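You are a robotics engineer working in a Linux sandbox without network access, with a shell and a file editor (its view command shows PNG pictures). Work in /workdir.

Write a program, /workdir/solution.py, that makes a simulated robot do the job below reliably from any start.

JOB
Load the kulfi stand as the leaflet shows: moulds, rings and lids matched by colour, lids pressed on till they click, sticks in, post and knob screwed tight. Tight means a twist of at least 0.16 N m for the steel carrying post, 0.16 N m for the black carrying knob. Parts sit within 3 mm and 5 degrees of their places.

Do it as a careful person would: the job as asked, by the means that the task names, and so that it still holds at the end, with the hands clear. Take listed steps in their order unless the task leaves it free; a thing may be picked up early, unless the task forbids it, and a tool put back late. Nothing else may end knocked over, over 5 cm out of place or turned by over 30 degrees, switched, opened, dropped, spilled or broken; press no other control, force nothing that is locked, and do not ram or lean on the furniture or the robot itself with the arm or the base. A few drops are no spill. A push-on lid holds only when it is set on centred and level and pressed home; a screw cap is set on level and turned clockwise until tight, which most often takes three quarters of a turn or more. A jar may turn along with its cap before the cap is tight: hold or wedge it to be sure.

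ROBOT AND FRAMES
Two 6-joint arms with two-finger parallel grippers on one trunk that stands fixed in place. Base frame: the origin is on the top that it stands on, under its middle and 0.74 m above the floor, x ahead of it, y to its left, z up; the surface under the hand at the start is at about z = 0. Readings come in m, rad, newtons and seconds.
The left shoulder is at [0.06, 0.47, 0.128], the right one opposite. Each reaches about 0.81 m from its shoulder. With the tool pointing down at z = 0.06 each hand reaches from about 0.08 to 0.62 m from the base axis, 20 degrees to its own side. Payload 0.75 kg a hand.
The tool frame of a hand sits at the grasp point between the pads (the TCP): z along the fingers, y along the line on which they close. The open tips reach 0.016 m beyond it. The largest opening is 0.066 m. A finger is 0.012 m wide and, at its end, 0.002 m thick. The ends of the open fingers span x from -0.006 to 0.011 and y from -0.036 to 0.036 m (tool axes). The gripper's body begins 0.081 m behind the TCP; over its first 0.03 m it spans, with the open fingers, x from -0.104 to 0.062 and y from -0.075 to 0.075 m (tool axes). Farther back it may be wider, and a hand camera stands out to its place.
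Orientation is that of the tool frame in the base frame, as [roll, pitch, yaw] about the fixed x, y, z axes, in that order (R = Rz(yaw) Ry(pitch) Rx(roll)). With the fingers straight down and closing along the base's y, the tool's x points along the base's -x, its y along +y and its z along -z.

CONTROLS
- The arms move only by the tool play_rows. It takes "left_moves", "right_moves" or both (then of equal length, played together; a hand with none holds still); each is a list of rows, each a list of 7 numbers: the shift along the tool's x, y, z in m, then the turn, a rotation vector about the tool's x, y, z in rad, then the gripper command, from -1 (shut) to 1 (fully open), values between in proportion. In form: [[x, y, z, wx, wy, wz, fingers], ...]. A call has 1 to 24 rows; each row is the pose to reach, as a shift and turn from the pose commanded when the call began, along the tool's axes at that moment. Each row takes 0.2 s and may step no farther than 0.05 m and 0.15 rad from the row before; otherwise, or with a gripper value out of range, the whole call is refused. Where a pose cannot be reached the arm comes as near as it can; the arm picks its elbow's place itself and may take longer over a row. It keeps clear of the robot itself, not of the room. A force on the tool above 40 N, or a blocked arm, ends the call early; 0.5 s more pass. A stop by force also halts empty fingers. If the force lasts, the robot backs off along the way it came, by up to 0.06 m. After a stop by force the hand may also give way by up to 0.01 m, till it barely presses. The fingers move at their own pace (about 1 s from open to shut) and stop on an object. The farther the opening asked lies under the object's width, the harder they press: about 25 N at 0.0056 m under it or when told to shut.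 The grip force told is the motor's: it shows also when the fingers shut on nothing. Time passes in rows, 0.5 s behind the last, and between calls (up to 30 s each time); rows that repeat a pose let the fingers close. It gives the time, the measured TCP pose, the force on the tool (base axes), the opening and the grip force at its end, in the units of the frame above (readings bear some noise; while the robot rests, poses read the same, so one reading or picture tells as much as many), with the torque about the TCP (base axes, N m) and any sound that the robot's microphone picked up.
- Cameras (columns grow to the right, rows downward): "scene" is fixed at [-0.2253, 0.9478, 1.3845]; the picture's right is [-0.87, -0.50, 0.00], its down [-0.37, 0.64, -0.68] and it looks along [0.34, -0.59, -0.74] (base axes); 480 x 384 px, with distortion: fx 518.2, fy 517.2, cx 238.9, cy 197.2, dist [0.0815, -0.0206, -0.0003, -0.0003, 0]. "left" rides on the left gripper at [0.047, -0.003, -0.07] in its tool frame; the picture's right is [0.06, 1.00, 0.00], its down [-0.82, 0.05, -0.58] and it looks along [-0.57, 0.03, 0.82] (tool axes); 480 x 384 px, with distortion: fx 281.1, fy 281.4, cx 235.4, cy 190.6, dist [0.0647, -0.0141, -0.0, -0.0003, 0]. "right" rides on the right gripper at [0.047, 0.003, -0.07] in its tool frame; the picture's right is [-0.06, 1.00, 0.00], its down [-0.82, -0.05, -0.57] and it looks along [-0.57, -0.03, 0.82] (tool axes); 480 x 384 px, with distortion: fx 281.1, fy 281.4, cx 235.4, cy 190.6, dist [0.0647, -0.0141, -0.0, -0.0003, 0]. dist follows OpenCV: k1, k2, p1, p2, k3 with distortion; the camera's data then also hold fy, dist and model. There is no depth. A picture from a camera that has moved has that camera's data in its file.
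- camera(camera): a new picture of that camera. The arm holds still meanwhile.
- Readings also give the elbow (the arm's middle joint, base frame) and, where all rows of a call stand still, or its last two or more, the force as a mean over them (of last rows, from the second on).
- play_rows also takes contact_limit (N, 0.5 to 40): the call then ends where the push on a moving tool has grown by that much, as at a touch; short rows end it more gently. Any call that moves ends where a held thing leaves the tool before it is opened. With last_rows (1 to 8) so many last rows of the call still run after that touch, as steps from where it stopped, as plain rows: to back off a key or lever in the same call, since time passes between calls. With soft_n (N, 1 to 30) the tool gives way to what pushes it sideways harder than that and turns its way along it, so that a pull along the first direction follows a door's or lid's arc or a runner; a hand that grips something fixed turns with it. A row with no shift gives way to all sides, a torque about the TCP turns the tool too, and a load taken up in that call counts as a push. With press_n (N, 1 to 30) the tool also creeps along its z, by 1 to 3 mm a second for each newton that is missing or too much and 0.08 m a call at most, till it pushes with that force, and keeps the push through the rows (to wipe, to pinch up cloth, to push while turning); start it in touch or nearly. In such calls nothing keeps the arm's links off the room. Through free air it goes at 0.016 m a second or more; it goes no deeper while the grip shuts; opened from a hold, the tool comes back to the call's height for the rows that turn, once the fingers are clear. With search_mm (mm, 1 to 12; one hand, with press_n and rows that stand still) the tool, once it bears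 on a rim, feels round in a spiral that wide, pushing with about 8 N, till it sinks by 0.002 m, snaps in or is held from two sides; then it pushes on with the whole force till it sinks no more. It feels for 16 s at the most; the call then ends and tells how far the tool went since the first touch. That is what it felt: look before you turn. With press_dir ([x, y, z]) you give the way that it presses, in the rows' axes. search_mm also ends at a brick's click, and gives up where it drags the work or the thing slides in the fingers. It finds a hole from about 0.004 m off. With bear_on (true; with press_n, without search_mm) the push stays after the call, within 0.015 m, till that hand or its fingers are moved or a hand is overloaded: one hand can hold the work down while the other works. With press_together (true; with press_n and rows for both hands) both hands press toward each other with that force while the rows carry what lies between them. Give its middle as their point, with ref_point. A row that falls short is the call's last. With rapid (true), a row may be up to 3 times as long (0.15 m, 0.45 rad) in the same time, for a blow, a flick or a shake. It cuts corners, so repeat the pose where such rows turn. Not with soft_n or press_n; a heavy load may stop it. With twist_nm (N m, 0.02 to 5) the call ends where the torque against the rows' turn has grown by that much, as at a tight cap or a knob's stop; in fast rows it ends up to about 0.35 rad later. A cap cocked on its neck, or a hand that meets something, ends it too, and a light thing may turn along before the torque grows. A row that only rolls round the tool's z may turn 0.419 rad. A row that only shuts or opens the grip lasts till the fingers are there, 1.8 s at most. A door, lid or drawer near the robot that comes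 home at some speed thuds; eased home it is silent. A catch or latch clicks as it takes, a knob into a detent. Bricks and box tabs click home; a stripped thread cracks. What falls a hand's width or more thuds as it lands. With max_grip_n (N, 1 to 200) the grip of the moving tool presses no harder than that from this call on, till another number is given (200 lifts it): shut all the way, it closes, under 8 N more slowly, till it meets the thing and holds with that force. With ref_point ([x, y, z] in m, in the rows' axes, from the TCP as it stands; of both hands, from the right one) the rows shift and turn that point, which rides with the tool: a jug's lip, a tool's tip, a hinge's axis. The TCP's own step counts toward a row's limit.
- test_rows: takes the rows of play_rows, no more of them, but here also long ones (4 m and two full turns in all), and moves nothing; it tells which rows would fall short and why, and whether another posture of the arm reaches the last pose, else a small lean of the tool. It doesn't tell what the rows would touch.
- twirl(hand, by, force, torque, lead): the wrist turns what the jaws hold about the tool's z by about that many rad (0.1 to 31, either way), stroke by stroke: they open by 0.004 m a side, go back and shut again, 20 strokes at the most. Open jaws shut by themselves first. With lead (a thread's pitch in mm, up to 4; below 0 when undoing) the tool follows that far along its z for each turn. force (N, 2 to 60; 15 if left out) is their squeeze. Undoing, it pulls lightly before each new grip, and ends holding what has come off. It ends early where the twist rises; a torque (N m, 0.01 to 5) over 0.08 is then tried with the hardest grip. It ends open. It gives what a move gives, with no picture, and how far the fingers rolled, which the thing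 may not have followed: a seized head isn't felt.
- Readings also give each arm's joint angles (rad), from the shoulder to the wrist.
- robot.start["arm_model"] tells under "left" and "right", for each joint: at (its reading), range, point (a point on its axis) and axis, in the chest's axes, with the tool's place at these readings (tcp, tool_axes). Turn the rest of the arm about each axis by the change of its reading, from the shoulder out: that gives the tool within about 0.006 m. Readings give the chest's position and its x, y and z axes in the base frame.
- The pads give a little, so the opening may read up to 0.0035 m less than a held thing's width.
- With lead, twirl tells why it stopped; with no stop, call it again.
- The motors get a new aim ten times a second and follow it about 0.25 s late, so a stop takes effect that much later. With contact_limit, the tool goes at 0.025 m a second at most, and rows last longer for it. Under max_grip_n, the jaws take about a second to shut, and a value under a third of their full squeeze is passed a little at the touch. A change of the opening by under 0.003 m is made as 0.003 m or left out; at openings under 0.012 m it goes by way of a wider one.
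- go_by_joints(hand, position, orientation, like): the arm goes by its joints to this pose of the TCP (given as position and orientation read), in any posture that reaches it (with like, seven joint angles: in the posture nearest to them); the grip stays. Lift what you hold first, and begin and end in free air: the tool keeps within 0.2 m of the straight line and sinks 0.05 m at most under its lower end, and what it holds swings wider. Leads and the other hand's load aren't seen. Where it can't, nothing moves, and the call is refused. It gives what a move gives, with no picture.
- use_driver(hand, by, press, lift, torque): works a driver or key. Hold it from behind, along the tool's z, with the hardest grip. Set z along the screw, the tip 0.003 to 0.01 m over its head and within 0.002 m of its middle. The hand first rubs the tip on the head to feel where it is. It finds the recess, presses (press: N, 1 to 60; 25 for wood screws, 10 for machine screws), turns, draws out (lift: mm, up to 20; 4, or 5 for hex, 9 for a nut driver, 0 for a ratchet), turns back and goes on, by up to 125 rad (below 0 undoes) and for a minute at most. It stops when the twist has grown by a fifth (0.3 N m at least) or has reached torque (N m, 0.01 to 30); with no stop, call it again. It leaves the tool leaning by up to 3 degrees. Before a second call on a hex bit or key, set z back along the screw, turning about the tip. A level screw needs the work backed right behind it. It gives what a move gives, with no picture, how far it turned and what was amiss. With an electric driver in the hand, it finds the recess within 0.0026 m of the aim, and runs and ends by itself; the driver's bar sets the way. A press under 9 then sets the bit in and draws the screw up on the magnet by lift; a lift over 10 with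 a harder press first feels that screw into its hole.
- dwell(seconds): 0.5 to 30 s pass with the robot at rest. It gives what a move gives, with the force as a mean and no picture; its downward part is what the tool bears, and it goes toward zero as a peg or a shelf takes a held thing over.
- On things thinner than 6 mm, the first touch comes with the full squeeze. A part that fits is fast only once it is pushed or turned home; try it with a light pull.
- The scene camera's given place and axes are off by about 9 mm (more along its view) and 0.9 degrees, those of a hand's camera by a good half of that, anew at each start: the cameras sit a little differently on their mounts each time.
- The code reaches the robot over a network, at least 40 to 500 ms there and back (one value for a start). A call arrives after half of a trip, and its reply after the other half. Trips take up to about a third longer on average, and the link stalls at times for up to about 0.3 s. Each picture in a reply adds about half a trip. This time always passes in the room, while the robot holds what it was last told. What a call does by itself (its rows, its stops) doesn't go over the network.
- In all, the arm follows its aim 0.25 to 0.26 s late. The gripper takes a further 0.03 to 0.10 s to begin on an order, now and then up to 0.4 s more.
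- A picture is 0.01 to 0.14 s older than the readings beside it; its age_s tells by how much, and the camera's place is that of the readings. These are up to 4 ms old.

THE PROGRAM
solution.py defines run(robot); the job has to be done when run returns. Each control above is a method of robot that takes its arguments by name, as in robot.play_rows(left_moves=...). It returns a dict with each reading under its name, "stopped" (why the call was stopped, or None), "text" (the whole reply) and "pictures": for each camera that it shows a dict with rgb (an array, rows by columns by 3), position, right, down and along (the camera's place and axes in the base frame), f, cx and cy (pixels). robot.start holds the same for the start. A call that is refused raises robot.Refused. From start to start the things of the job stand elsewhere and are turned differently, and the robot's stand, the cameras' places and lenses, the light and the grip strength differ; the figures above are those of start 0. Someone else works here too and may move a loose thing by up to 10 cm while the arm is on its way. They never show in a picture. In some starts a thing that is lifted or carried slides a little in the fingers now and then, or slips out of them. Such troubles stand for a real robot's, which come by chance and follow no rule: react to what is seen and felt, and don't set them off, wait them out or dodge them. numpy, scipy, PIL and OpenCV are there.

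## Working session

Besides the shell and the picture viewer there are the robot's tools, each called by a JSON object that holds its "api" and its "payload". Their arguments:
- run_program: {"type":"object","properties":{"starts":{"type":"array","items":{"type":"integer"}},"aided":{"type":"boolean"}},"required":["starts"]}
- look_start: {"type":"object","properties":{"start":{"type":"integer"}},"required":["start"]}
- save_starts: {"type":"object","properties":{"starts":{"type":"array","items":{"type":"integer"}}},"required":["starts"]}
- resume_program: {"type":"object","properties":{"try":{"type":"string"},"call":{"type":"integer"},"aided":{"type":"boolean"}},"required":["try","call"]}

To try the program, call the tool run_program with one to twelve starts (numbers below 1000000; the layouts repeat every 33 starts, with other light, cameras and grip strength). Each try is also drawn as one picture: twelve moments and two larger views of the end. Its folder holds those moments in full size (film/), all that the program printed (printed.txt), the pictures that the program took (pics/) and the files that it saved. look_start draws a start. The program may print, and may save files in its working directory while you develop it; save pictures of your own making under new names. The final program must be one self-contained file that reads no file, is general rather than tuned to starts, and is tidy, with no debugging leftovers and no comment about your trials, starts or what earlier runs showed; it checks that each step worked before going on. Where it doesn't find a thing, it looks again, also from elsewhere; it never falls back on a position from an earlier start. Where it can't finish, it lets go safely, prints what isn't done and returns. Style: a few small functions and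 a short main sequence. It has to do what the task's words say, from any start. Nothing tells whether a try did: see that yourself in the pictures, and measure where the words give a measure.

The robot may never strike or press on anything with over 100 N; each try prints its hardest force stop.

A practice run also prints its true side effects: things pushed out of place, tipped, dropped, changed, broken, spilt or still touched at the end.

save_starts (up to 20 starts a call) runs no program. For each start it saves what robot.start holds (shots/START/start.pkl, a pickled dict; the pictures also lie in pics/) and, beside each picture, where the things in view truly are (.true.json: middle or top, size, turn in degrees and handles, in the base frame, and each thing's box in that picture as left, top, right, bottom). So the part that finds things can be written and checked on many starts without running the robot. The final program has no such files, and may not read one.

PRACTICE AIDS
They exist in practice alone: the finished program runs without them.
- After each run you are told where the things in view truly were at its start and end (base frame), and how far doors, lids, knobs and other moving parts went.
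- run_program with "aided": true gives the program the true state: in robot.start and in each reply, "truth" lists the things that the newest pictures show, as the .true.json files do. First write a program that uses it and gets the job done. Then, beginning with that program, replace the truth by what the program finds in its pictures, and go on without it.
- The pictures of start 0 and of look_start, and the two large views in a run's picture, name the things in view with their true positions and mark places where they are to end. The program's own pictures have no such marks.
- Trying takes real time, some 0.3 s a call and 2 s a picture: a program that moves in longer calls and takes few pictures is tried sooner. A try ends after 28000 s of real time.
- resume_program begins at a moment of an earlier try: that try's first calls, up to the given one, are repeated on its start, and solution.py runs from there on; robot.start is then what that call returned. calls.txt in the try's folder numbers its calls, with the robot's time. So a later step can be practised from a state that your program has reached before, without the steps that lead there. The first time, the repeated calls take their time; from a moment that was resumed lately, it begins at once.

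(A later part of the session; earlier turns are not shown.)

```bash
cd /workdir && cat src/e_parts.py src/f_plan.py src/g_work.py
```

```text
# ---------------------------------------------------------------- the parts and how to find them

def turned(paints, *profile):
    """The cones of a round thing, from its heights and radii in mm."""
    profile = np.array(profile) * 1e-3
    return [Cone(paints, *a, *b) for a, b in zip(profile, profile[1:])]


class Part:
    """A round part; its frame is at the middle of its foot. A probe: a height, two radii, paints, and if they show there."""

    usual_lean, held_shape, wobble, sway, stands, rest = 0.2, None, 0.0, 0.06, True, 0.0
    sight = (-0.13, 0, 0.99)  # the line of sight that passes the part when it is held

    def __init__(self, name, host=None, seat=(0, 0, 0)):
        self.name, self.host, self.seat = name, host, pose(seat)
        self.found, self.done = None, False

    @property
    def pose(self):
        return self.host.pose @ self.seat if self.done else self.found

    @property
    def place(self):
        return self.host.pose @ self.seat

    @property
    def body(self):
        return self.held_shape or self.shape

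    def awkwardness(self, lean):
        return 1.5 * abs(lean - self.usual_lean)

    def point(self, height):
        return apply(self.pose, height * UP)


class Stand(Part):
    height, radius, shape = 0.05, 0.098, RINGS[::2]

    def __init__(self, found):
        super().__init__("stand")
        self.found = found


class Mould(Part):
    height, radius, grip, width, depth, entry = 0.095, 0.0215, 0.077, 0.0415, 0.05, 0.039
    rest = 0.003

    def __init__(self, colour, stand):
        super().__init__(colour + " mould", stand, RING_PLACES[colour] + 0.0085 * UP)
        self.colour, paints = colour, (colour,)
        self.shape = turned(paints, (0, 13), (72, 21.15), (95, 21.05))
        self.shape.append(Cone(paints, 0.0867, 0.0197, 0.095, 0.0195, hole=True))
        self.probes = [(0.091, 0.006, 0.013, ("kulfi",), True), (0.098, 0.018, 0.0225, paints, True),
                       (0.055, 0, 0.013, (colour, "kulfi"), True)]


class Lid(Part):
    height, radius, grip, width, depth, entry = 0.014, 0.0245, 0.011, 0.049, 0.02, 0.008
    sway = 0.015

    def __init__(self, mould):
        super().__init__(mould.colour + " lid", mould, 0.0867 * UP)
        self.colour, paints = mould.colour, (mould.colour,)
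        self.shape = turned(paints, (0, 24.2), (14, 24.5))
        self.probes = [(0.01, 0.014, 0.022, paints, True), (0.012, 0.007, 0.014, paints, True),
                       (0.01, 0.03, 0.036, paints, False)]


class Stick(Part):
    height, radius, grip, width, depth, entry = 0.089, 0.0075, 0.071, 0.0128, 0.035, 0.052
    wobble, sway, stands, rest = 0.03, 0.02, False, 0.0065

    def __init__(self, lid):
        super().__init__(lid.colour + " mould's stick", lid, -0.038 * UP)
        shaft, handle = [(0, 0.4), (3.3, 2.7), (51.6, 2.7)], [(51.7, 7.6), (54, 7.6), (54.1, 6.6), (85.1, 6.6), (89, 4.5)]
        self.shape = turned(("dull",), *shaft, *handle) + turned(None, (-1, 12), (28, 12))
        self.held_shape = turned(ANY, *shaft, *handle)
        self.probes = [(0.091, 0, 0.004, ("white",), True), (0.065, 0, 0.004, ("white",), True),
                       (0.078, 0.018, 0.024, ("white",), False), (0.026, 0.012, 0.024, ("wood",), True)]


class Post(Part):
    height, radius, grip, width, depth, entry = 0.119, 0.0135, 0.094, 0.026, 0.025, 0.016
    usual_lean, stands, rest, thread = 0.0, False, 0.003, 0.005

    def __init__(self, stand):
        super().__init__("post", stand, 0.0524 * UP)
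        self.shape = turned(("steel",), (104.5, 13.2), (105, 13.2))
        self.held_shape = (turned(("dull",), (104.5, 13.2), (105, 13.2)) + turned((), (18.7, 12), (18.9, 12))
                           + turned((), (24.2, 6.8), (24.4, 6.8)) + turned(None, (106, 4), (119, 4))
                           + turned(None, (25.5, 6.6), (50, 6.6), (86, 6.6), (86.1, 13.2), (103, 13.2)))
        self.probes = [(0.111, 0, 0.011, ("steel",), True), (0.111, 0.019, 0.025, ("steel",), False),
                       (0.026, 0.015, 0.03, ("wood",), True), (0.026, 0.056, 0.065, ("wood",), False)]


class Knob(Part):
    height, radius, grip, width, depth, entry = 0.022, 0.017, 0.011, 0.033, 0.02, 0.014
    usual_lean, sway, thread = 0.0, 0.01, 0.011

    def __init__(self, post):
        super().__init__("knob", post, 0.105 * UP)
        self.shape = turned(("black", "grey"), (0, 16.5), (22, 16.5))
        self.probes = [(0.018, 0, 0.015, ("black", "grey"), True), (0.015, 0.026, 0.033, ("table", "wood"), True),
                       (0.015, 0.024, 0.03, ("black", "grey"), False)]


def likely_places(part, views, centre, half):
    """The places where the views best match the part's probes, with their scores, best first."""
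    floor, total, seen = floor_grid(centre, half, 0), 0, 0
    for view in views:
        match, shown = 1, 1
        for height, inner, outer, paints, wanted in part.probes:
            pixels = view.project(floor + height * UP)
            share = cv2.filter2D(sample(view.mask(*paints), pixels), -1, band(inner, outer))
            match, shown = match * (share if wanted else 1 - share), shown * sample(view.clear, pixels)
        weight = cv2.erode(shown, np.ones((9, 9))) * norm(floor - view.camera[:3, 3]) ** -4
        total, seen = total + weight * match, seen + weight
    score = (total / (seen + 8)).astype(np.float32)
    peaks = (score == cv2.dilate(score, np.ones((15, 15)))) & (score > 0.05)
    order = np.argsort(-score[peaks])
    return list(zip(floor[peaks][order], score[peaks][order]))


# ---------------------------------------------------------------- room for the hand

PAD = np.array([0.003, 0.0, 0.008])  # the point between the pads that is set on a part's axis
BACK = pose((0, 0, -0.06))  # from a grasp to the look before it


def hand_points(opening):
    """Points on the fingers and on the gripper's body, in the tool frame."""
    share = np.linspace(0, 1, 12)[:, None, None]
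    tip = np.array([(x, y, 0.016) for x in (-0.004, 0.009) for y in (0, 0.003)])
    root = np.array([(x, y, -0.081) for x in (-0.03, 0.035) for y in (0.004, 0.042)])
    finger = (tip + share * (root - tip)).reshape(-1, 3) + [0, opening / 2, 0]
    across = np.linspace(-0.075, 0.075, 13)
    body = [(x, y, -0.081) for x in np.linspace(-0.104, 0.062, 14) for y in across]
    flank = [(0.062, y, z) for z in (-0.096, -0.111) for y in across]
    camera = [(x, y, -0.066) for x in (0.04, 0.056) for y in (-0.012, 0, 0.012)]
    return np.vstack([finger, finger * [1, -1, 1], body, flank, camera])


def bulk(arm):
    """Points on the hand and on its load, in the tool frame."""
    if arm.load is None:
        return hand_points(arm.opening)
    rim = arm.load.radius * heading(np.arange(8) * np.pi / 4)
    return np.vstack([hand_points(arm.load.width), apply(arm.held, np.vstack([rim, rim + arm.load.height * UP]))])


def clearance(points, obstacles):
    """The least distance from points to upright cylinders."""
    gap = norm(points[:, None, :2] - obstacles[:, :2]) - obstacles[:, 2]
    return float(np.maximum(gap, points[:, None, 2] - obstacles[:, 3]).min())


def hold(part, lean, across=PAD[0]):
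    """The part's pose in the tool frame when it is gripped with that lean."""
    return inv(tool_pose(part.grip * UP, 0, lean) @ pose((-across, 0, -PAD[2])))


def facing(place, yaw):
    return place @ pose(turn=(0, 0, yaw - np.arctan2(place[1, 0], place[0, 0])))


def holding(place, yaw, held):
    """The tool pose that has the held part at that place."""
    return facing(place, yaw) @ inv(held)


def stance(arm, part, place, held, obstacles, opening, rise, spare=0.01):
    """The best way to turn the hand for the part at that place and up to rise above it: its cost and yaw."""
    best, points = (np.inf, None), hand_points(opening)
    for turn in sorted(np.arange(-2.4, 2.5, 0.3), key=abs):
        if 0.3 * abs(turn) > best[0]:
            break
        yaw = arm.bearing(place[:3, 3]) + turn
        T = holding(place, yaw, held)
        poses = [T, shifted(T, rise * UP), T @ BACK]
        if max(arm.stretch(S) for S in poses) > REACH - spare or not all(map(arm.roomy, poses)):
            continue
        q = arm.solve(T)
        if q is None or any(arm.solve(S, q) is None for S in poses[1:]):
            continue
        swept = np.vstack([apply(T @ pose((0, 0, -back)), points) for back in (0, 0.02, 0.04, 0.06)])
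        room = min(clearance(swept, obstacles), apply(T, points[96:])[:, 2].min() - 0.004)
        cost = 0.3 * abs(turn) + 2 * max(0, 0.3 - abs(q[4])) + 60 * max(0, 0.012 - room) + 600 * max(0, 0.003 - room)
        cost += 100 * max(0, max(map(arm.stretch, poses)) - REACH + 0.01)
        if cost < best[0]:
            best = cost, yaw
    return best


def hover(arm, T, points, height):
    """T raised till the points are that high, and tilted if the arm cannot reach it otherwise."""
    foot, axis = apply(T, points[apply(T, points)[:, 2].argmin()]), heading(arm.bearing(T[:3, 3]) - np.pi / 2)
    for tilt in sorted(np.arange(-0.8, 1.0, 0.06), key=abs):
        S = pose(foot, tilt * axis) @ pose(-foot) @ T
        S = shifted(S, max(0.0, height - apply(S, points)[:, 2].min()) * UP)
        if arm.stretch(S) < REACH and arm.roomy(S) and arm.solve(S) is not None:
            return S
    raise OutOfReach(f"the {arm.name} arm cannot reach over there")


def crossing(arm, start, goal, points, height, splits=2):
    """A swing from joints to joints, bent upward where it would dip, and away from the mast."""
    path = arm.swing(goal, start)
    poses = [arm.forward(q + arm.errors[:6])[0] for q in path]
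    close = min(clearance(apply(T, HAND_CORNERS), MAST[None]) for T in poses) < 0.015
    if splits and (close or min(apply(T, points)[:, 2].min() for T in poses) < height - 0.01):
        T = poses[len(poses) // 2]
        middle = arm.solve(hover(arm, shifted(T, close * 0.06 * unit(T[:3, 3] * [1, 1, 0])), points, height + 0.005))
        return crossing(arm, start, middle, points, height, splits - 1) + crossing(arm, middle, goal, points, height, splits - 1)
    return path


def travel(arm, T, height):
    """Goes to T by way of a height that clears everything."""
    points, path = bulk(arm), [arm.joints()]
    if apply(arm.tool(), points)[:, 2].min() < height - 0.01:
        path += arm.line(hover(arm, arm.tool(), points, height), 0.03) or []
    above = hover(arm, T, points, height)
    path += crossing(arm, path[-1], arm.solve(above), points, height)
    down = [] if np.allclose(above, T) else arm.line(T, 0.025, path[-1])
    if arm.follow(None if down is None else path[1:] + down):
        raise Trouble(f"the {arm.name} hand met something or lost its load")


def overview(arm, point, height, ray=(-0.24, 0, 0.97), lean=0.0, turn=0.0, distance=0.16):
    """A pose from which the point shows along that ray, with the hand and its load above that height."""
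    for change, share in itertools.product(sorted(np.arange(-0.7, 1.1, 0.07), key=abs), (1, 0.5, 0)):
        T = eye_on(arm, point, distance, turn * share, lean + change, ray=ray)
        back = -T[:3, :3] @ ray
        T = shifted(T, back * max(0.0, height - apply(T, bulk(arm))[:, 2].min()) / max(back[2], 0.1))
        if arm.stretch(T) < REACH - 0.005 and arm.roomy(T) and arm.solve(T) is not None:
            return T
    raise OutOfReach(f"the {arm.name} arm cannot look there")


# ---------------------------------------------------------------- the table and what stands on it

class Table:
    """The stand, the parts, and where they were last seen."""

    def __init__(self, arms):
        self.left, self.right = self.arms = arms
        self.stand = Stand(None)
        self.moulds = [Mould(colour, self.stand) for colour in COLOURS]
        self.lids = [Lid(mould) for mould in self.moulds]
        self.sticks = [Stick(lid) for lid in self.lids]
        self.post = Post(self.stand)
        self.knob = Knob(self.post)
        self.parts = [*self.moulds, *self.lids, *self.sticks, self.post, self.knob]
        self.blocks, self.bare, self.busy = {}, {}, None

    def arm_for(self, part):
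        return self.right if isinstance(part, (Lid, Stick)) else self.left

    def obstacles(self, *but):
        things = [thing for thing in (self.stand, *self.parts) if thing.pose is not None and thing not in but]
        feet = [(*arm.shoulder[:2], radius, top) for arm in self.arms for radius, top in ((0.1, 0.025), (0.065, 0.16))]
        return np.vstack([MAST, feet, *self.blocks.values(),
                          [(*thing.point(thing.height)[:2], thing.radius, thing.point(thing.height)[2]) for thing in things]])

    def safe_height(self):
        return max([0.125] + [part.point(part.height)[2] for part in self.parts if part.done]) + 0.025

    def go(self, arm, T):
        """Takes that hand to T, once the other is out of the way."""
        if self.busy not in (None, arm):
            travel(self.busy, parked(self.busy), self.safe_height())
        self.busy = arm
        travel(arm, T, self.safe_height())

    def look(self, arm):
        view = arm.look()
        things = [(thing, view.tool @ arm.held if thing is arm.load else thing.pose) for thing in (self.stand, *self.parts)]
        view.things = [(thing, T) for thing, T in things if T is not None]
        return view

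    def survey(self, arm, shift=0.0):
        """Looks over the arm's half of the table and notes where its parts, the wooden blocks and free room are."""
        views = []
        for radius, bearings in ((0.17, (1.8, 1.1, 0.4)), (0.36, (0.1, 0.65, 1.2, 1.7)), (0.54, (1.35, 0.85, 0.35))):
            for bearing in bearings:
                spot = arm.shoulder * [1, 1, 0] + radius * heading(-arm.side * (bearing + shift))
                with contextlib.suppress(OutOfReach):
                    self.go(arm, overview(arm, spot, self.safe_height(), lean=(radius - 0.45) * 0.9, distance=0.38))
                    views.append(arm.look())
        centre = (0.25, 0.25 * arm.side)
        wanted = [part for part in self.parts if self.arm_for(part) is arm and not part.done]
        sticks = [part for part in wanted if isinstance(part, Stick)]
        for group in [[part] for part in wanted if part not in sticks] + [sticks] * bool(sticks):
            places = [(place, score) for place, score in likely_places(group[0], views, centre, 0.39)
                      if norm(place - self.stand.point(0)) > self.stand.radius]
            note("survey", group[0].name, [(p[:2].round(3).tolist(), round(float(s), 2)) for p, s in places[:len(group) + 1]])
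            for part, (place, _) in itertools.zip_longest(group, places[:len(group)], fillvalue=(None, 0)):
                part.found = None if place is None else pose(place + part.rest * UP)
        self.blocks[arm.name] = np.array([(x, y, 0.01, 0.032) for x, y, _ in painted(views, centre, "wood", 0.028, 0)]).reshape(-1, 4)
        self.bare[arm.name] = painted(views, centre, "table", 0, 0.05)
        return views

    def free_spot(self, arm, part):
        """A bare place in easy reach, as far as can be from everything."""
        spots = self.bare[arm.name]
        reach, obstacles = norm(spots[:, :2] - arm.shoulder[:2]), self.obstacles(part)
        scores = [min(clearance(spot[None], obstacles), 0.1) - 0.5 * max(0, abs(r - 0.35) - 0.05) for spot, r in zip(spots, reach)]
        if not scores:
            raise Trouble("no free room on the table")
        return pose(spots[np.argmax(scores)])

    def see_stand(self, views):
        """Brings the stand's pose up to date; tells whether it shows about where it was."""
        stand, loaded = self.stand, [part for part in self.moulds + self.lids if part.done]
        shape = stand.shape + [Cone(cone.paints, cone.z0, cone.r0, cone.z1, cone.r1, at=apply(inv(stand.pose), part.point(0)))
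                               for part in loaded for cone in part.shape if not cone.hole]
        level = facing(pose(stand.point(0) * [1, 1, 0]), np.arctan2(stand.pose[1, 0], stand.pose[0, 0]))
        fit = Fit(views, shape, level, np.array([0.004, 0.004, 0.0003, 0.001, 0.001, 0.02]), own=[stand, *loaded])
        note("stand", fit.count, round(fit.share, 2), (fit.change * 1e3).round(1), fit.pose[:3, 3])
        if fit.count > 25 and fit.share > 0.35:
            stand.found = fit.pose
        return stand.found is fit.pose


def painted(views, centre, paint, height, margin):
    """Points of the table over which, at that height and for a margin around, the paint shows."""
    grid = floor_grid(centre, 0.39, height)[::4, ::4]
    hits, shown = (sum(sample(image(view), view.project(grid)) for view in views)
                   for image in (lambda view: view.mask(paint), lambda view: view.clear))
    size = 2 * int(margin / (4 * CELL)) + 1
    return grid[cv2.erode((hits > 0.5 * shown + 0.2).astype(np.uint8), np.ones((size, size))) > 0]


def parked(arm):
    place = arm.shoulder * [1, 1, 0] + [0.3, 0.04 * arm.side, 0.27]
    return tool_pose(place, arm.bearing(place), 0.15)
```

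```bash
cd /workdir && cat src/h_carry.py src/i_put.py src/dev.py ex/full.py
```

```text
# ---------------------------------------------------------------- taking and carrying

def measure(part, views, start, shift=0.004, tilt=0.0):
    """The part's pose near start, or None if it does not show there."""
    fit = Fit(views, part.shape, start, np.array([shift, shift, 0.003, tilt, tilt, 0]), (12, 8, 5, 3, 2), part.grip, [part])
    note("measure", part.name, fit.count, round(fit.share, 2), (fit.change * 1e3).round(1), fit.pose[:3, 3])
    return fit.pose if fit.share > 0.35 and fit.count > 12 else None


def gripping(arm, part):
    return -0.006 < arm.value("width") - part.width < 0.003


def check_grip(arm, view):
    """Measures how the load sits in the fingers now; gives how far its foot has shifted."""
    part, before = arm.load, arm.held
    if not gripping(arm, part):
        raise Trouble("it has left the fingers")
    play = np.array([0.004, 0.002, 0.004, 0.015, part.sway, 0])
    fit = None
    for forward, down in ((0, 0), (-3, 0), (3, 0), (0, -5), (0, 6), (0, 12), (-3, -4), (3, 8)):
        start = view.tool @ before @ pose((forward * 1e-3, 0, -down * 1e-3))
        trial = Fit([view], part.body, start, play, (9, 6, 4, 3, 2), part.grip, [part])
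        if fit is None or trial.count > fit.count + 2:
            fit = trial
        if fit.share > 0.85:
            break
    note("in hand", part.name, fit.count, round(fit.share, 2), (untwist(pose(-part.grip*UP)@inv(view.tool@before)@fit.pose@pose(part.grip*UP)) * 1e3).round(1), "w", view.width)
    if fit.share > 0.35:
        arm.held = inv(view.tool) @ fit.pose
        view.things = [(thing, fit.pose if thing is part else T) for thing, T in view.things]
    return norm(arm.held[:3, 3] - before[:3, 3])


def locate(table, arm, part):
    """Looks at the part where it was last seen; if it is not there, looks for it."""
    for turn, shift in ((0, None), (0, 0.0), (0.9, None), (0, 0.25), (-0.9, -0.2)):
        if shift is not None:
            table.survey(arm, shift)
        if part.pose is not None:
            table.go(arm, overview(arm, part.point(part.grip), table.safe_height(), turn=turn))
            view = table.look(arm)
            seen = measure(part, [view], part.pose, 0.01, part.wobble)
            if seen is not None:
                part.found = seen
                return view
    raise Trouble("it is nowhere to be seen")


def plan(table, arm, part, place):
    """The hold that best suits both taking the part and leaving it at place: cost, hold and the yaw for taking."""
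    best = (np.inf, None, None)
    for lean in sorted(np.arange(0, 1.05, 0.05), key=part.awkwardness):
        held, cost = hold(part, lean), part.awkwardness(lean)
        if cost < best[0]:
            cost += stance(arm, part, place, held, table.obstacles(part, part.host), part.width + 0.01, part.entry + 0.025)[0]
        if cost < best[0]:
            more, yaw = stance(arm, part, part.pose, held, table.obstacles(part), min(WIDEST, part.width + 0.02), part.depth)
            if cost + more < best[0]:
                best, chosen = (cost + more, held, yaw), lean
    note("plan", part.name, "cost", best[0], *(() if best[1] is None else ("lean", chosen, "turn", best[2] - arm.bearing(part.pose[:3, 3]))))
    return best


def take(table, arm, part, held, yaw, views):
    table.go(arm, holding(part.pose, yaw, held) @ BACK)
    seen = measure(part, views + [table.look(arm)], part.pose, 0.004, part.wobble)
    if seen is None:
        raise Trouble("it has been moved")
    part.found, T = seen, holding(seen, yaw, held)
    arm.move(T @ pose((0, 0, -0.025)))
    arm.settle(T @ pose((0, 0, -0.025)), PAD, 0.002)
    arm.move(T, 0.007)
    note("at", arm.settle(T, PAD, 0.0014) * 1e3)
    note("grip", arm.set_fingers(0), arm.value("finger_force"))
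    held = inv(arm.tool()) @ facing(seen, yaw)
    if not gripping(arm, part):
        let_go(arm, part)
        raise Trouble("the fingers missed it")
    arm.load, arm.held = part, shifted(held, -apply(held, part.grip * UP) * [0, 1, 0])
    arm.move(shifted(arm.tool(), part.depth * UP), 0.012)


def let_go(arm, part):
    """Opens the fingers and draws them back."""
    arm.ease()
    arm.set_fingers(max(part.width + 0.01, arm.value("width") + 0.008))
    arm.load = None
    arm.move(arm.tool() @ BACK, 0.015)


def leaving_yaw(table, arm, place):
    part = arm.load
    cost, yaw = stance(arm, part, place, arm.held, table.obstacles(part, part.host), part.width + 0.01, part.entry + 0.025, -0.003)
    if yaw is None:
        raise OutOfReach("its place is out of reach")
    note("leave", cost, yaw - arm.bearing(place[:3, 3]))
    return yaw


def set_down(table, arm):
    """Stands the load on a free spot of the table."""
    part = arm.load
    spot = table.free_spot(arm, part)
    yaw = leaving_yaw(table, arm, spot)
    table.go(arm, shifted(holding(spot, yaw, arm.held), 0.04 * UP))
    check_grip(arm, table.look(arm))
    T = holding(spot, yaw, arm.held)
    arm.move(shifted(T, 0.008 * UP), 0.01)
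    arm.sink(shifted(T, -0.002 * UP), arm.held[:3, 3])
    part.found = pose((arm.tool() @ arm.held)[:3, 3] * [1, 1, 0])
    let_go(arm, part)


def choose_stick(table, arm, stick):
    """Sticks are all alike: takes the one that is handiest for this lid."""
    def cost(other):
        stick.found, other.found = other.found, stick.found
        value = plan(table, arm, stick, stick.place)[0]
        stick.found, other.found = other.found, stick.found
        return value

    best = min((other for other in table.sticks if other.found is not None and not other.done), key=cost, default=stick)
    stick.found, best.found = best.found, stick.found


def fetch(table, arm, part):
    """Picks the part up so that it can go to its place; by way of a free spot if one hold cannot do both."""
    if isinstance(part, Stick):
        choose_stick(table, arm, part)
    for relay in (True, False):
        arm.opening = min(WIDEST, part.width + 0.02)
        view = locate(table, arm, part)
        direct = plan(table, arm, part, part.place)
        aside = plan(table, arm, part, table.free_spot(arm, part)) if relay and part.stands and direct[0] > 2 else (np.inf,)
        cost, held, yaw = direct if direct[0] <= aside[0] + 1.5 else aside
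        if held is None:
            raise Trouble("it is out of reach")
        take(table, arm, part, held, yaw, [view] * bool(part.wobble))
        if held is direct[1]:
            return
        set_down(table, arm)


def find_place(table, part, views):
    """The part's place, measured on what it goes onto."""
    if isinstance(part, (Lid, Stick)):
        host = measure(part.host, views, part.host.pose)
        if host is not None:
            return shifted(part.place, (host[:3, 3] - part.host.point(0)) * [1, 1, 0])
    elif table.see_stand(views):
        return part.place
    refind_stand(table)
    raise Trouble("the stand has been moved")


def bring(table, arm):
    """Carries the load to just above its place, measuring both; gives the tool pose that has it in place."""
    part = arm.load
    yaw = leaving_yaw(table, arm, part.place)
    lean = lean_of(holding(part.place, yaw, arm.held) @ np.diag([-1, 1, -1, 1]))
    mouth = apply(part.place, part.entry * UP)
    table.go(arm, overview(arm, mouth, table.safe_height(), part.sight, lean, yaw - arm.bearing(mouth)))
    first = table.look(arm)
    check_grip(arm, first)
    place = find_place(table, part, [first])
    for _ in range(3):
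        T = shifted(holding(place, yaw, arm.held), part.entry * UP)
        arm.move(arm.over(T, 0.025))
        arm.move(arm.over(T, 0.012), 0.006)
        view = table.look(arm)
        if check_grip(arm, view) < 0.003:
            break
    T = holding(find_place(table, part, [first, view]), yaw, arm.held)
    note("over", arm.settle(shifted(T, part.entry * UP), arm.held[:3, 3], 0.0007, ahead=True) * 1e3, above(arm, T) * 1e3)
    return T


def above(arm, T):
    """How far the load's foot is from where T has it."""
    return apply(arm.tool(), arm.held[:3, 3]) - apply(T, arm.held[:3, 3])


def refind_stand(table):
    note("REFIND STAND")


# ---------------------------------------------------------------- putting the parts in place

TRIES = 3
TIGHT = 0.16  # N m
PITCH = 0.00125 / (2 * np.pi)  # m per rad
CLOCKWISE = np.array([0, 0, 0, 0, 0, -1.0])


def confirm(table, arm, part, T):
    """Lets go of the part and looks at it; notes it as done if it sits where T had it."""
    place = shifted(part.place, (apply(T, arm.held[:3, 3]) - part.place[:3, 3]) * [1, 1, 0])
    seen = measure(part, [table.look(arm)], place, 0.004, 0.01)
    part.found = place if seen is None else seen
    if seen is None or norm((seen - place)[:3, 3] * [0.5, 0.5, 1]) > 0.003:
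        raise Trouble("it does not sit in its place")
    part.done = True


def seat_mould(table, arm, mould, T):
    arm.move(shifted(T, 0.008 * UP), 0.008, touching=True)
    arm.sink(T, arm.held[:3, 3])
    note("in", above(arm, T) * 1e3, arm.value("contact_force"))
    let_go(arm, mould)
    confirm(table, arm, mould, T)


def press_till_snap(arm, force, floor):
    """Presses harder by up to that force, till a snap is heard or the hand is down to floor."""
    for _ in range(round(force / 2.5)):
        if "snap" in arm.sounds or arm.tool()[2, 3] < floor or arm.press(2.5, 1):
            break
        note("  press", _, (arm.tool()[2, 3] - floor) * 1e3, arm.tool()[:2, 3] * 1e3, arm.value("contact_force"))
    return "snap" in arm.sounds


def back_off(arm, why):
    arm.ease()
    arm.move(shifted(arm.tool(), 0.02 * UP), 0.008)
    raise Trouble(why)


def press_from_above(table, arm, lid, T):
    """Presses a lid that lies loose on its mould home with the fingertips."""
    seen = measure(lid, [table.look(arm)], lid.place, 0.004, 0.05)
    lid.found = lid.place if seen is None else seen
    if norm((lid.point(0) - lid.place[:3, 3]) * [1, 1, 0.7]) > 0.005:
        raise Trouble("it lies askew")
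    tip = np.array([0.003 + 0.005 * np.clip(T[2, 0] / -0.1, -1, 1), 0, 0.016])
    T = shifted(T, lid.point(lid.height) - apply(T, tip))
    arm.opening = 0.026
    arm.move(arm.over(T, 0.015), 0.01)
    arm.settle(T, tip, 0.001, ahead=True)
    arm.sink(T, tip)
    snapped = press_till_snap(arm, 32, T[2, 3] - 0.012)
    arm.ease()
    arm.move(arm.tool() @ BACK, 0.015)
    if not snapped:
        raise Trouble("it did not click")


def press_lid(table, arm, lid, T):
    arm.sounds = ""
    arm.sink(shifted(T, 0.002 * UP), arm.held[:3, 3])
    note("in", above(arm, T) * 1e3, arm.value("contact_force"))
    if not press_till_snap(arm, 7.5, T[2, 3] + 0.005) and above(arm, T)[2] > 0.0065:
        back_off(arm, "it landed on the rim")
    snapped = press_till_snap(arm, 15, T[2, 3] - 0.003)
    note("end", above(arm, T) * 1e3)
    let_go(arm, lid)
    if not snapped:
        press_from_above(table, arm, lid, T)
    confirm(table, arm, lid, T)


def enter(arm, T, below):
    """Lowers the load till its foot is less than that far above its place; lifts it again if it lands on the rim."""
    for extra in (0.003, 0.006):
        arm.sink(shifted(T, (below - extra) * UP), arm.held[:3, 3])
        note("enter", above(arm, T) * 1e3, arm.value("contact_force"))
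        if above(arm, T)[2] < below:
            return
    back_off(arm, "it did not go in")


def push_stick(table, arm, stick, T):
    enter(arm, T, stick.entry - 0.008)
    T = shifted(T, (stick.place[:3, 3] - apply(T, arm.held[:3, 3])) * [1, 1, 0])
    arm.move(shifted(T, 0.005 * UP), 0.006, touching=True)
    note("in", above(arm, T) * 1e3, arm.value("contact_force"))
    arm.settle(shifted(T, 0.004 * UP), apply(arm.held, 0.045 * UP), 0.0015)
    note("settled", above(arm, T) * 1e3, untwist(arm.tool() @ inv(T))[3:] * 1e3, arm.value("contact_force"))
    let_go(arm, stick)
    confirm(table, arm, stick, T)


def stroke_for(table, arm, part):
    """The least lean that lets the arm turn the part a good way: lean, and the yaws from start to end of a stroke."""
    for lean in np.arange(0, 0.9, 0.05):
        held, middle = hold(part, lean, 0.003 if lean else 0.001), arm.bearing(part.place[:3, 3])
        for half in np.arange(2.7 if lean == 0 else 1.2, 0.75, -0.1):
            ends = [shifted(holding(part.place, middle + turn, held), 0.004 * UP) for turn in (half, -half)]
            if all(arm.stretch(T) < REACH and arm.solve(T) is not None for T in ends):
                return lean, middle + np.linspace(half, -half, int(half / 0.11) + 1)
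    return np.inf, None


def grip_in_place(table, arm, part, held, yaw, rise):
    """Closes the fingers on a part that sits on its thread, that far above its place."""
    view = table.look(arm)
    if not table.see_stand([view]):
        raise Trouble("the stand has been moved")
    measure(part, [view], shifted(part.place, rise * UP), 0.0001); note('rise', rise, part.place[:3, 3])
    T = holding(shifted(part.place, rise * UP), yaw, held)
    arm.move(T, 0.007)
    note("regrip", arm.settle(T, PAD, 0.001) * 1e3)
    arm.set_fingers(0)
    if not gripping(arm, part):
        let_go(arm, part)
        raise Trouble("the fingers missed it")


def tighten(table, arm, part, lean, yaw):
    """Takes a fresh, centred grip and turns on in small steps; tells whether the twist rose well over what is asked."""
    arm.ease()
    arm.set_fingers(part.width + 0.014)
    arm.move(holding(part.place, yaw, hold(part, lean)), 0.01)
    arm.play([arm.aim + 0.04 * CLOCKWISE])
    idle = arm.twist_felt()
    grip_in_place(table, arm, part, hold(part, lean), yaw - 0.04, 0)
    twists = []
    while len(twists) < 14 and max(twists, default=0) < 1.4 * TIGHT and gripping(arm, part):
        arm.play([arm.aim + 0.025 * CLOCKWISE], touching=True)
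        twists.append(arm.twist_felt() - idle)
    note("tighten", idle, np.round(twists, 2))
    return max(twists, default=0) > 1.2 * TIGHT


def screw_tight(table, part):
    """Turns the part down stroke by stroke, with the arm that has to lean less."""
    (lean, yaws), arm = min(((stroke_for(table, arm, part), arm) for arm in table.arms), key=lambda choice: choice[0][0])
    if yaws is None:
        raise Trouble("it is out of reach")
    note("screw", arm.name, lean, yaws[0] - yaws[-1])
    held, turned_by = hold(part, lean, 0.003 if lean else 0.001), 0.0
    arm.opening = part.width + 0.014
    middle = holding(part.place, yaws.mean(), held)
    table.go(arm, hover(arm, middle, bulk(arm), part.point(part.height)[2] + 0.01))
    arm.move(shifted(middle, part.thread * UP), 0.01)
    while turned_by < 80:
        rise = max(0.0, part.thread - turned_by * PITCH)
        arm.follow(arc(arm, part, held, yaws[0], rise))
        grip_in_place(table, arm, part, held, yaws[0], rise)
        stopped = arm.follow(arc(arm, part, held, yaws[-1], max(0.0, rise - np.ptp(yaws) * PITCH)), touching=True, twist_nm=0.12)
        turned_by += wrap(yaws.mean() - yaw_of(arm)) + np.ptp(yaws) / 2
        note("stroke", stopped, turned_by, arm.value("torque"), arm.value("contact_force"), arm.value("width"), apply(inv(arm.tool()), apply(part.place, part.grip * UP)) * 1e3)
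        if stopped and tighten(table, arm, part, lean, yaws.mean()):
            let_go(arm, part)
            return
        arm.ease()
        arm.set_fingers(part.width + 0.014)
    let_go(arm, part)
    raise Trouble("it does not get tight")


def yaw_of(arm):
    across = arm.tool()[:3, 1]
    return np.arctan2(-across[0], across[1])


def arc(arm, part, held, yaw, rise):
    """Joints that turn the hand about the part's axis to that yaw, ending that far above its place."""
    middle = arm.bearing(part.place[:3, 3])
    start, path = middle + wrap(yaw_of(arm) - middle), [arm.joints()]
    if held[2, 2] < -0.9999:
        return [path[0] + share * (start - yaw) * CLOCKWISE for share in paces(abs(yaw - start) / 0.13)]
    first = apply(arm.tool(), held[:3, 3])[2] - part.place[2, 3]
    for share in paces(abs(yaw - start) / 0.09):
        place = shifted(part.place, (first + share * (rise - first)) * UP)
        path.append(arm.solve(holding(place, start + share * (yaw - start), held), path[-1]))
        if path[-1] is None:
            return None
    return path[1:]


def screw_on(table, arm, part, T):
    enter(arm, T, (part.entry + part.thread) / 2 + 0.001)
    arm.sink(shifted(T, (part.thread - 0.001) * UP), arm.held[:3, 3]); note('down', above(arm, T) * 1e3, arm.value('contact_force'))
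    let_go(arm, part)
    part.done = True
    screw_tight(table, part)


def load(table, part, put):
    """Brings one part to its place; starts over from what it then sees whenever a step does not work."""
    arm = table.arm_for(part)
    for _ in range(TRIES):
        try:
            if arm.load is None or not gripping(arm, part):
                arm.load = None
                fetch(table, arm, part)
            return put(table, arm, part, bring(table, arm))
        except Trouble as trouble:
            note(f"TROUBLE {part.name}: {trouble}")
            print(f"{part.name}: {trouble}")
    raise Trouble(f"giving up on the {part.name}")

import pickle, time, os
np.set_printoptions(precision=4, suppress=True, linewidth=220)
NOTES = []
class Logged:
    def __init__(s, robot):
        s.r = robot; s.start = robot.start; s.Refused = robot.Refused; s.log = []; Logged.me = s
    def __getattr__(s, fn):
        def f(**k):
            r = getattr(s.r, fn)(**k)
            s.log.append((fn, k, r))
            extra = {a: b for a, b in r.items() if not (a in s.start or a in ('taken', 'truth') or 'joints allow' in a or 'mean force' in a or 'stops so far' in a or a.startswith('stopped'))}
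            if extra or r['stopped']: note('  !', fn, r['stopped'], extra)
            return r
        return f
def note(*a):
    NOTES.append('%4d ' % len(Logged.me.log) + ' '.join(str(round(x, 4) if isinstance(x, float) else x) for x in a))
def dump(**extra):
    extra['rec'] = REC
    open('notes.txt', 'w').write('\n'.join(NOTES) + '\n')
    pickle.dump((Logged.me.start, Logged.me.log, extra), open('log.pkl', 'wb'))
def truth_of(name):
    for fn, k, r in Logged.me.log[::-1] + [(0, 0, Logged.me.start)]:
        if 'truth' in r: return [t for t in r['truth'] if name in t['name']]

def checkpoint(name, table):
    note('CHECKPOINT', name)
    things = [table.stand] + table.parts
    pickle.dump(dict(calls=len(Logged.me.log), start={k: v for k, v in Logged.me.start.items()}, blocks=table.blocks, bare=table.bare, busy=table.arms.index(table.busy),
        arms=[(a.errors, a.aim, a.opening, a.balance, a.reading) for a in table.arms],
        things=[(t.found, t.done, t.seat) for t in things]), open(f'cp_{name}.pkl', 'wb'))
def restore(robot, path):
    cp = pickle.load(open(path, 'rb'))
    robot.start = cp['start']; Logged.me.readings = [x[4] for x in cp['arms']]
    arms = [Arm(robot, n) for n in ('left', 'right')]
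    for a, x in zip(arms, cp['arms']): a.errors, a.aim, a.opening, a.balance, a.reading = x
    table = Table(arms)
    table.blocks, table.bare, table.busy = cp['blocks'], cp['bare'], arms[cp['busy']]
    for t, x in zip([table.stand] + table.parts, cp['things']):
        t.found, t.done = x[:2]
    return table

REC = []
_look = Arm.look
def look_(self):
    v = _look(self); v.id = len(Logged.me.log); return v
Arm.look = look_
_measure, _check = measure, check_grip
def snap_(v): return (getattr(v, 'id', None), [(t.name, T) for t, T in v.things])
def measure(part, views, start, *a):
    r = _measure(part, views, start, *a); REC.append(('measure', part.name, [snap_(v) for v in views], start, a, r)); return r
def check_grip(arm, view):
    b, sv = arm.held, snap_(view); r = _check(arm, view); REC.append(('grip', arm.load.name, [sv], b, (), arm.held)); return r

import glob
def resume_path(robot):
    """dev: the checkpoint whose clock matches the resumed moment"""
    if robot.start['clock'] < 1: return None
    best = []
    for p in sorted(glob.glob('/workdir/runs/0[2-9]*/cp_*.pkl') + glob.glob('/workdir/runs/[1-9]*/cp_*.pkl')):
        if p < '/workdir/runs/022': continue
        cp = pickle.load(open(p, 'rb'))
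        d = sum(norm(np.array(a[4][n + '_position']) - robot.start[n + '_position']) for a, n in zip(cp['arms'], ('left', 'right'))) if 'left_position' in robot.start else 9
        best.append((d, p))
    note('resume', min(best)); return min(best)[1]
def run(robot):
    robot = Logged(robot)
    try:
        path = resume_path(robot)
        if path: table = restore(robot, path); arms = table.arms
        else:
            arms = [Arm(robot, n) for n in ('left', 'right')]
            table = Table(arms)
            table.stand.found = calibrate(arms)
            table.survey(table.right); table.survey(table.left)
            checkpoint('surveyed', table)
        for name, group, put in (('moulds', table.moulds, seat_mould), ('lids', table.lids, press_lid), ('sticks', table.sticks, push_stick), ('post', [table.post], screw_on), ('knob', [table.knob], screw_on)):
            shoulder = table.arm_for(group[0]).shoulder
            for part in sorted(group, key=lambda part: -norm(part.place[:3, 3] - shoulder)):
                if not part.done: note('=====', part.name); load(table, part, put)
            checkpoint(name, table)
            if name == STOP: break
        table.go(table.busy, parked(table.busy))
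    except Trouble as t:
        note('FAILED', t); print('FAILED', t)
    finally:
        dump(errors=[a.errors for a in arms])
STOP = 'knob'
```

```bash
cd /workdir; ls; ls runs; cat n.sh rp.py show.py ov.py sf.py build.sh
```

```text
build.sh
chain.py
col.py
det.py
e2.py
errfit.py
errmod.py
ex
fing.py
fr.py
fr2.py
fr3.py
geo.py
kp.py
lay.py
lib.py
mont.py
n.sh
ov.py
pics
replay.py
rp.py
runs
sf.py
shots
show.py
shp.py
solution.py
src
src_021
standfit.py
start0
t1.py
t2.py
tab.py
v
003_start0
004_start0
004_start4
004_start7
005_start0
006_start0
007_start1
007_start15
007_start18
007_start24
007_start29
007_start9
008_start0
009_start0
010_start4
011_start4
012_start4
013_start4
014_start4
015_start4
016_start4
017_start4
018_start4
019_start4
020_start4
021_start18
021_start4
022_start34
022_start38
022_start51
023_start38
024_start38
025_start38
#!/bin/bash
# n.sh run from-pattern [to-pattern]
sed -n "/${2:-=====}/,/${3:-ZZZZ}/p" /workdir/runs/$1*/notes.txt | grep -v -e calib -e survey | tr -s ' ' | sed 's/\[ /[/g; s/ \]/]/g; s/-0\. /0 /g; s/\b0\. /0 /g' | cut -c1-${W:-150}
from ov import *
def load2(run, base):
    """a resumed run: base = checkpoint path it was resumed from"""
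    s,log,extra=pickle.load(open(glob.glob(f'/workdir/runs/{run}*')[0]+'/log.pkl','rb'))
    class R: start=s; Refused=Exception
    L=Logged(R); table=restore(L,base); arms=table.arms
    V={};last=arms[0].reading
    for i,(fn,k,r) in enumerate(log):
        if 'clock' in r: last=r
        if fn=='camera' and k['camera']!='scene':
            a=arms[k['camera']=='right'];a.reading=last;V[i+1]=View(r['pictures'][a.name],a)
    P={t.name:t for t in (table.stand,*table.parts)}
    for kind,name,vs,start,a,res in extra['rec']:
        for i,th in vs: V[i].things=[(P[n],T) for n,T in th]
    return log,extra,table,V,P
from replay import *
from mont import mont
import sys
run=sys.argv[1];s,log,extra,arms,V=load(run);ids=[int(x) for x in sys.argv[2].split(',')]
first=extra.get('first',0)
mont([V[i].lens['rgb'] if i in V else log[i-1][2]['pictures']['scene']['rgb'] for i in ids],'v/a.png',int(sys.argv[3]) if len(sys.argv)>3 else 3,float(sys.argv[4]) if len(sys.argv)>4 else 1)
from replay import *
from mont import mont
def overlay(v,shape,T,box=80,k=3,span=3,centre=None,own=()):
    im=cv2.resize(np.clip(v.rgb*1.2,0,255).astype(np.uint8),None,fx=k,fy=k,interpolation=cv2.INTER_CUBIC);eye=apply(inv(T),v.camera[:3,3])
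    P=np.vstack([v.project(apply(T,c.outline(eye)[0])) for c in shape])
    for p in P: cv2.circle(im,tuple(((p+.5)*k).astype(int).tolist()),1,(0,255,255),-1)
    for p in trace(v,shape,T,span,[(t.body,P) for t,P in v.things if t not in own])[1]: cv2.circle(im,tuple(((p+.5)*k).astype(int).tolist()),1,(255,0,255),-1)
    h=box;c=np.clip(((P.max(0)+P.min(0))/2 if centre is None else np.array(centre)).astype(int),h,[480-h,384-h])
    return im[(c[1]-h)*k:(c[1]+h)*k,(c[0]-h)*k:(c[0]+h)*k]
from ov import *
def shapefit(groups,par,sig=1.5,iters=(4,3,2,2,2)):
    """groups: (views, fn(par)->shape, T, play, pivot); par in mm"""
    par=np.array(par,float);p0=par.copy();groups=[list(g) for g in groups];T0=[g[2].copy() for g in groups]
    for g in groups: g[2]=Fit(g[0],g[1](*par),g[2],np.array(g[3]),(12,8,5,3),g[4]).pose
    for span in iters:
        H=np.diag(np.ones(len(par))/sig**2);b=(par-p0)/sig**2;res=[];back=[]
        for g,t0 in zip(groups,T0):
            views,fn,T,play,piv=g;Js=[];Jp=[];ms=[]
            for v in views:
                sh=fn(*par);pts,edge,nrm,_=trace(v,sh,T,span,[]);eye=apply(inv(T),v.camera[:3,3])
                outs=[c.outline(eye)[0] for c in sh];idx=norm(pts[:,None]-np.vstack(outs)[None]).argmin(1)
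                f=lambda P,S:((v.project(apply(S,P))-edge)*nrm).sum(1);m=f(pts,T);ms.append(m)
                Jp.append(np.transpose([(f(pts,T@pose(piv*UP)@twist(d)@pose(-piv*UP))-m)/1e-6 for d in 1e-6*np.eye(6)]));cols=[]
                for d in .01*np.eye(len(par)):
                    P=[]
                    for p,c0,c1 in zip(outs,sh,fn(*(par+d))):
                        s=(p[:,2]-c0.z0)/(c0.z1-c0.z0);P.append(unit(p*[1,1,0])*(c1.r0+s*(c1.r1-c1.r0))[:,None]+np.outer(c1.z0+s*(c1.z1-c1.z0),UP))
                    cols.append((f(np.vstack(P)[idx],T)-m)/.01)
                Js.append(np.transpose(cols))
            Js,Jp,m=np.vstack(Js),np.vstack(Jp),np.concatenate(ms);w=1/(1+(m/(span/4))**2);res.append(m)
            x=untwist(pose(-piv*UP)@inv(t0)@T@pose(piv*UP));pl=np.maximum(play,1e-7)**-2.
            A=Jp.T@(Jp*w[:,None])+np.diag(pl);B=Jp.T@(Js*w[:,None]);gp=Jp.T@(w*m)+pl*x
            H+=Js.T@(Js*w[:,None])-B.T@np.linalg.solve(A,B);b+=Js.T@(w*m)-B.T@np.linalg.solve(A,gp);back.append((A,B,gp))
        d=-np.linalg.solve(H,b);par+=d
        for g,(A,B,gp) in zip(groups,back): g[2]=g[2]@pose(g[4]*UP)@twist(-np.linalg.solve(A,gp+B@d))@pose(-g[4]*UP)
    print('par',par.round(2),'sd',np.sqrt(np.diag(inv(H))).round(2)/4,'med',[round(float(np.median(abs(r))),2) for r in res],[len(r) for r in res])
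    return par,[g[2] for g in groups]
#!/bin/bash
# usage: build.sh main.py
cd /workdir; cat src/[a-w]_*.py src/dev.py $1 > solution.py; cat src/[a-w]_*.py src/dev.py > lib.py; python3 -c "import solution"
```

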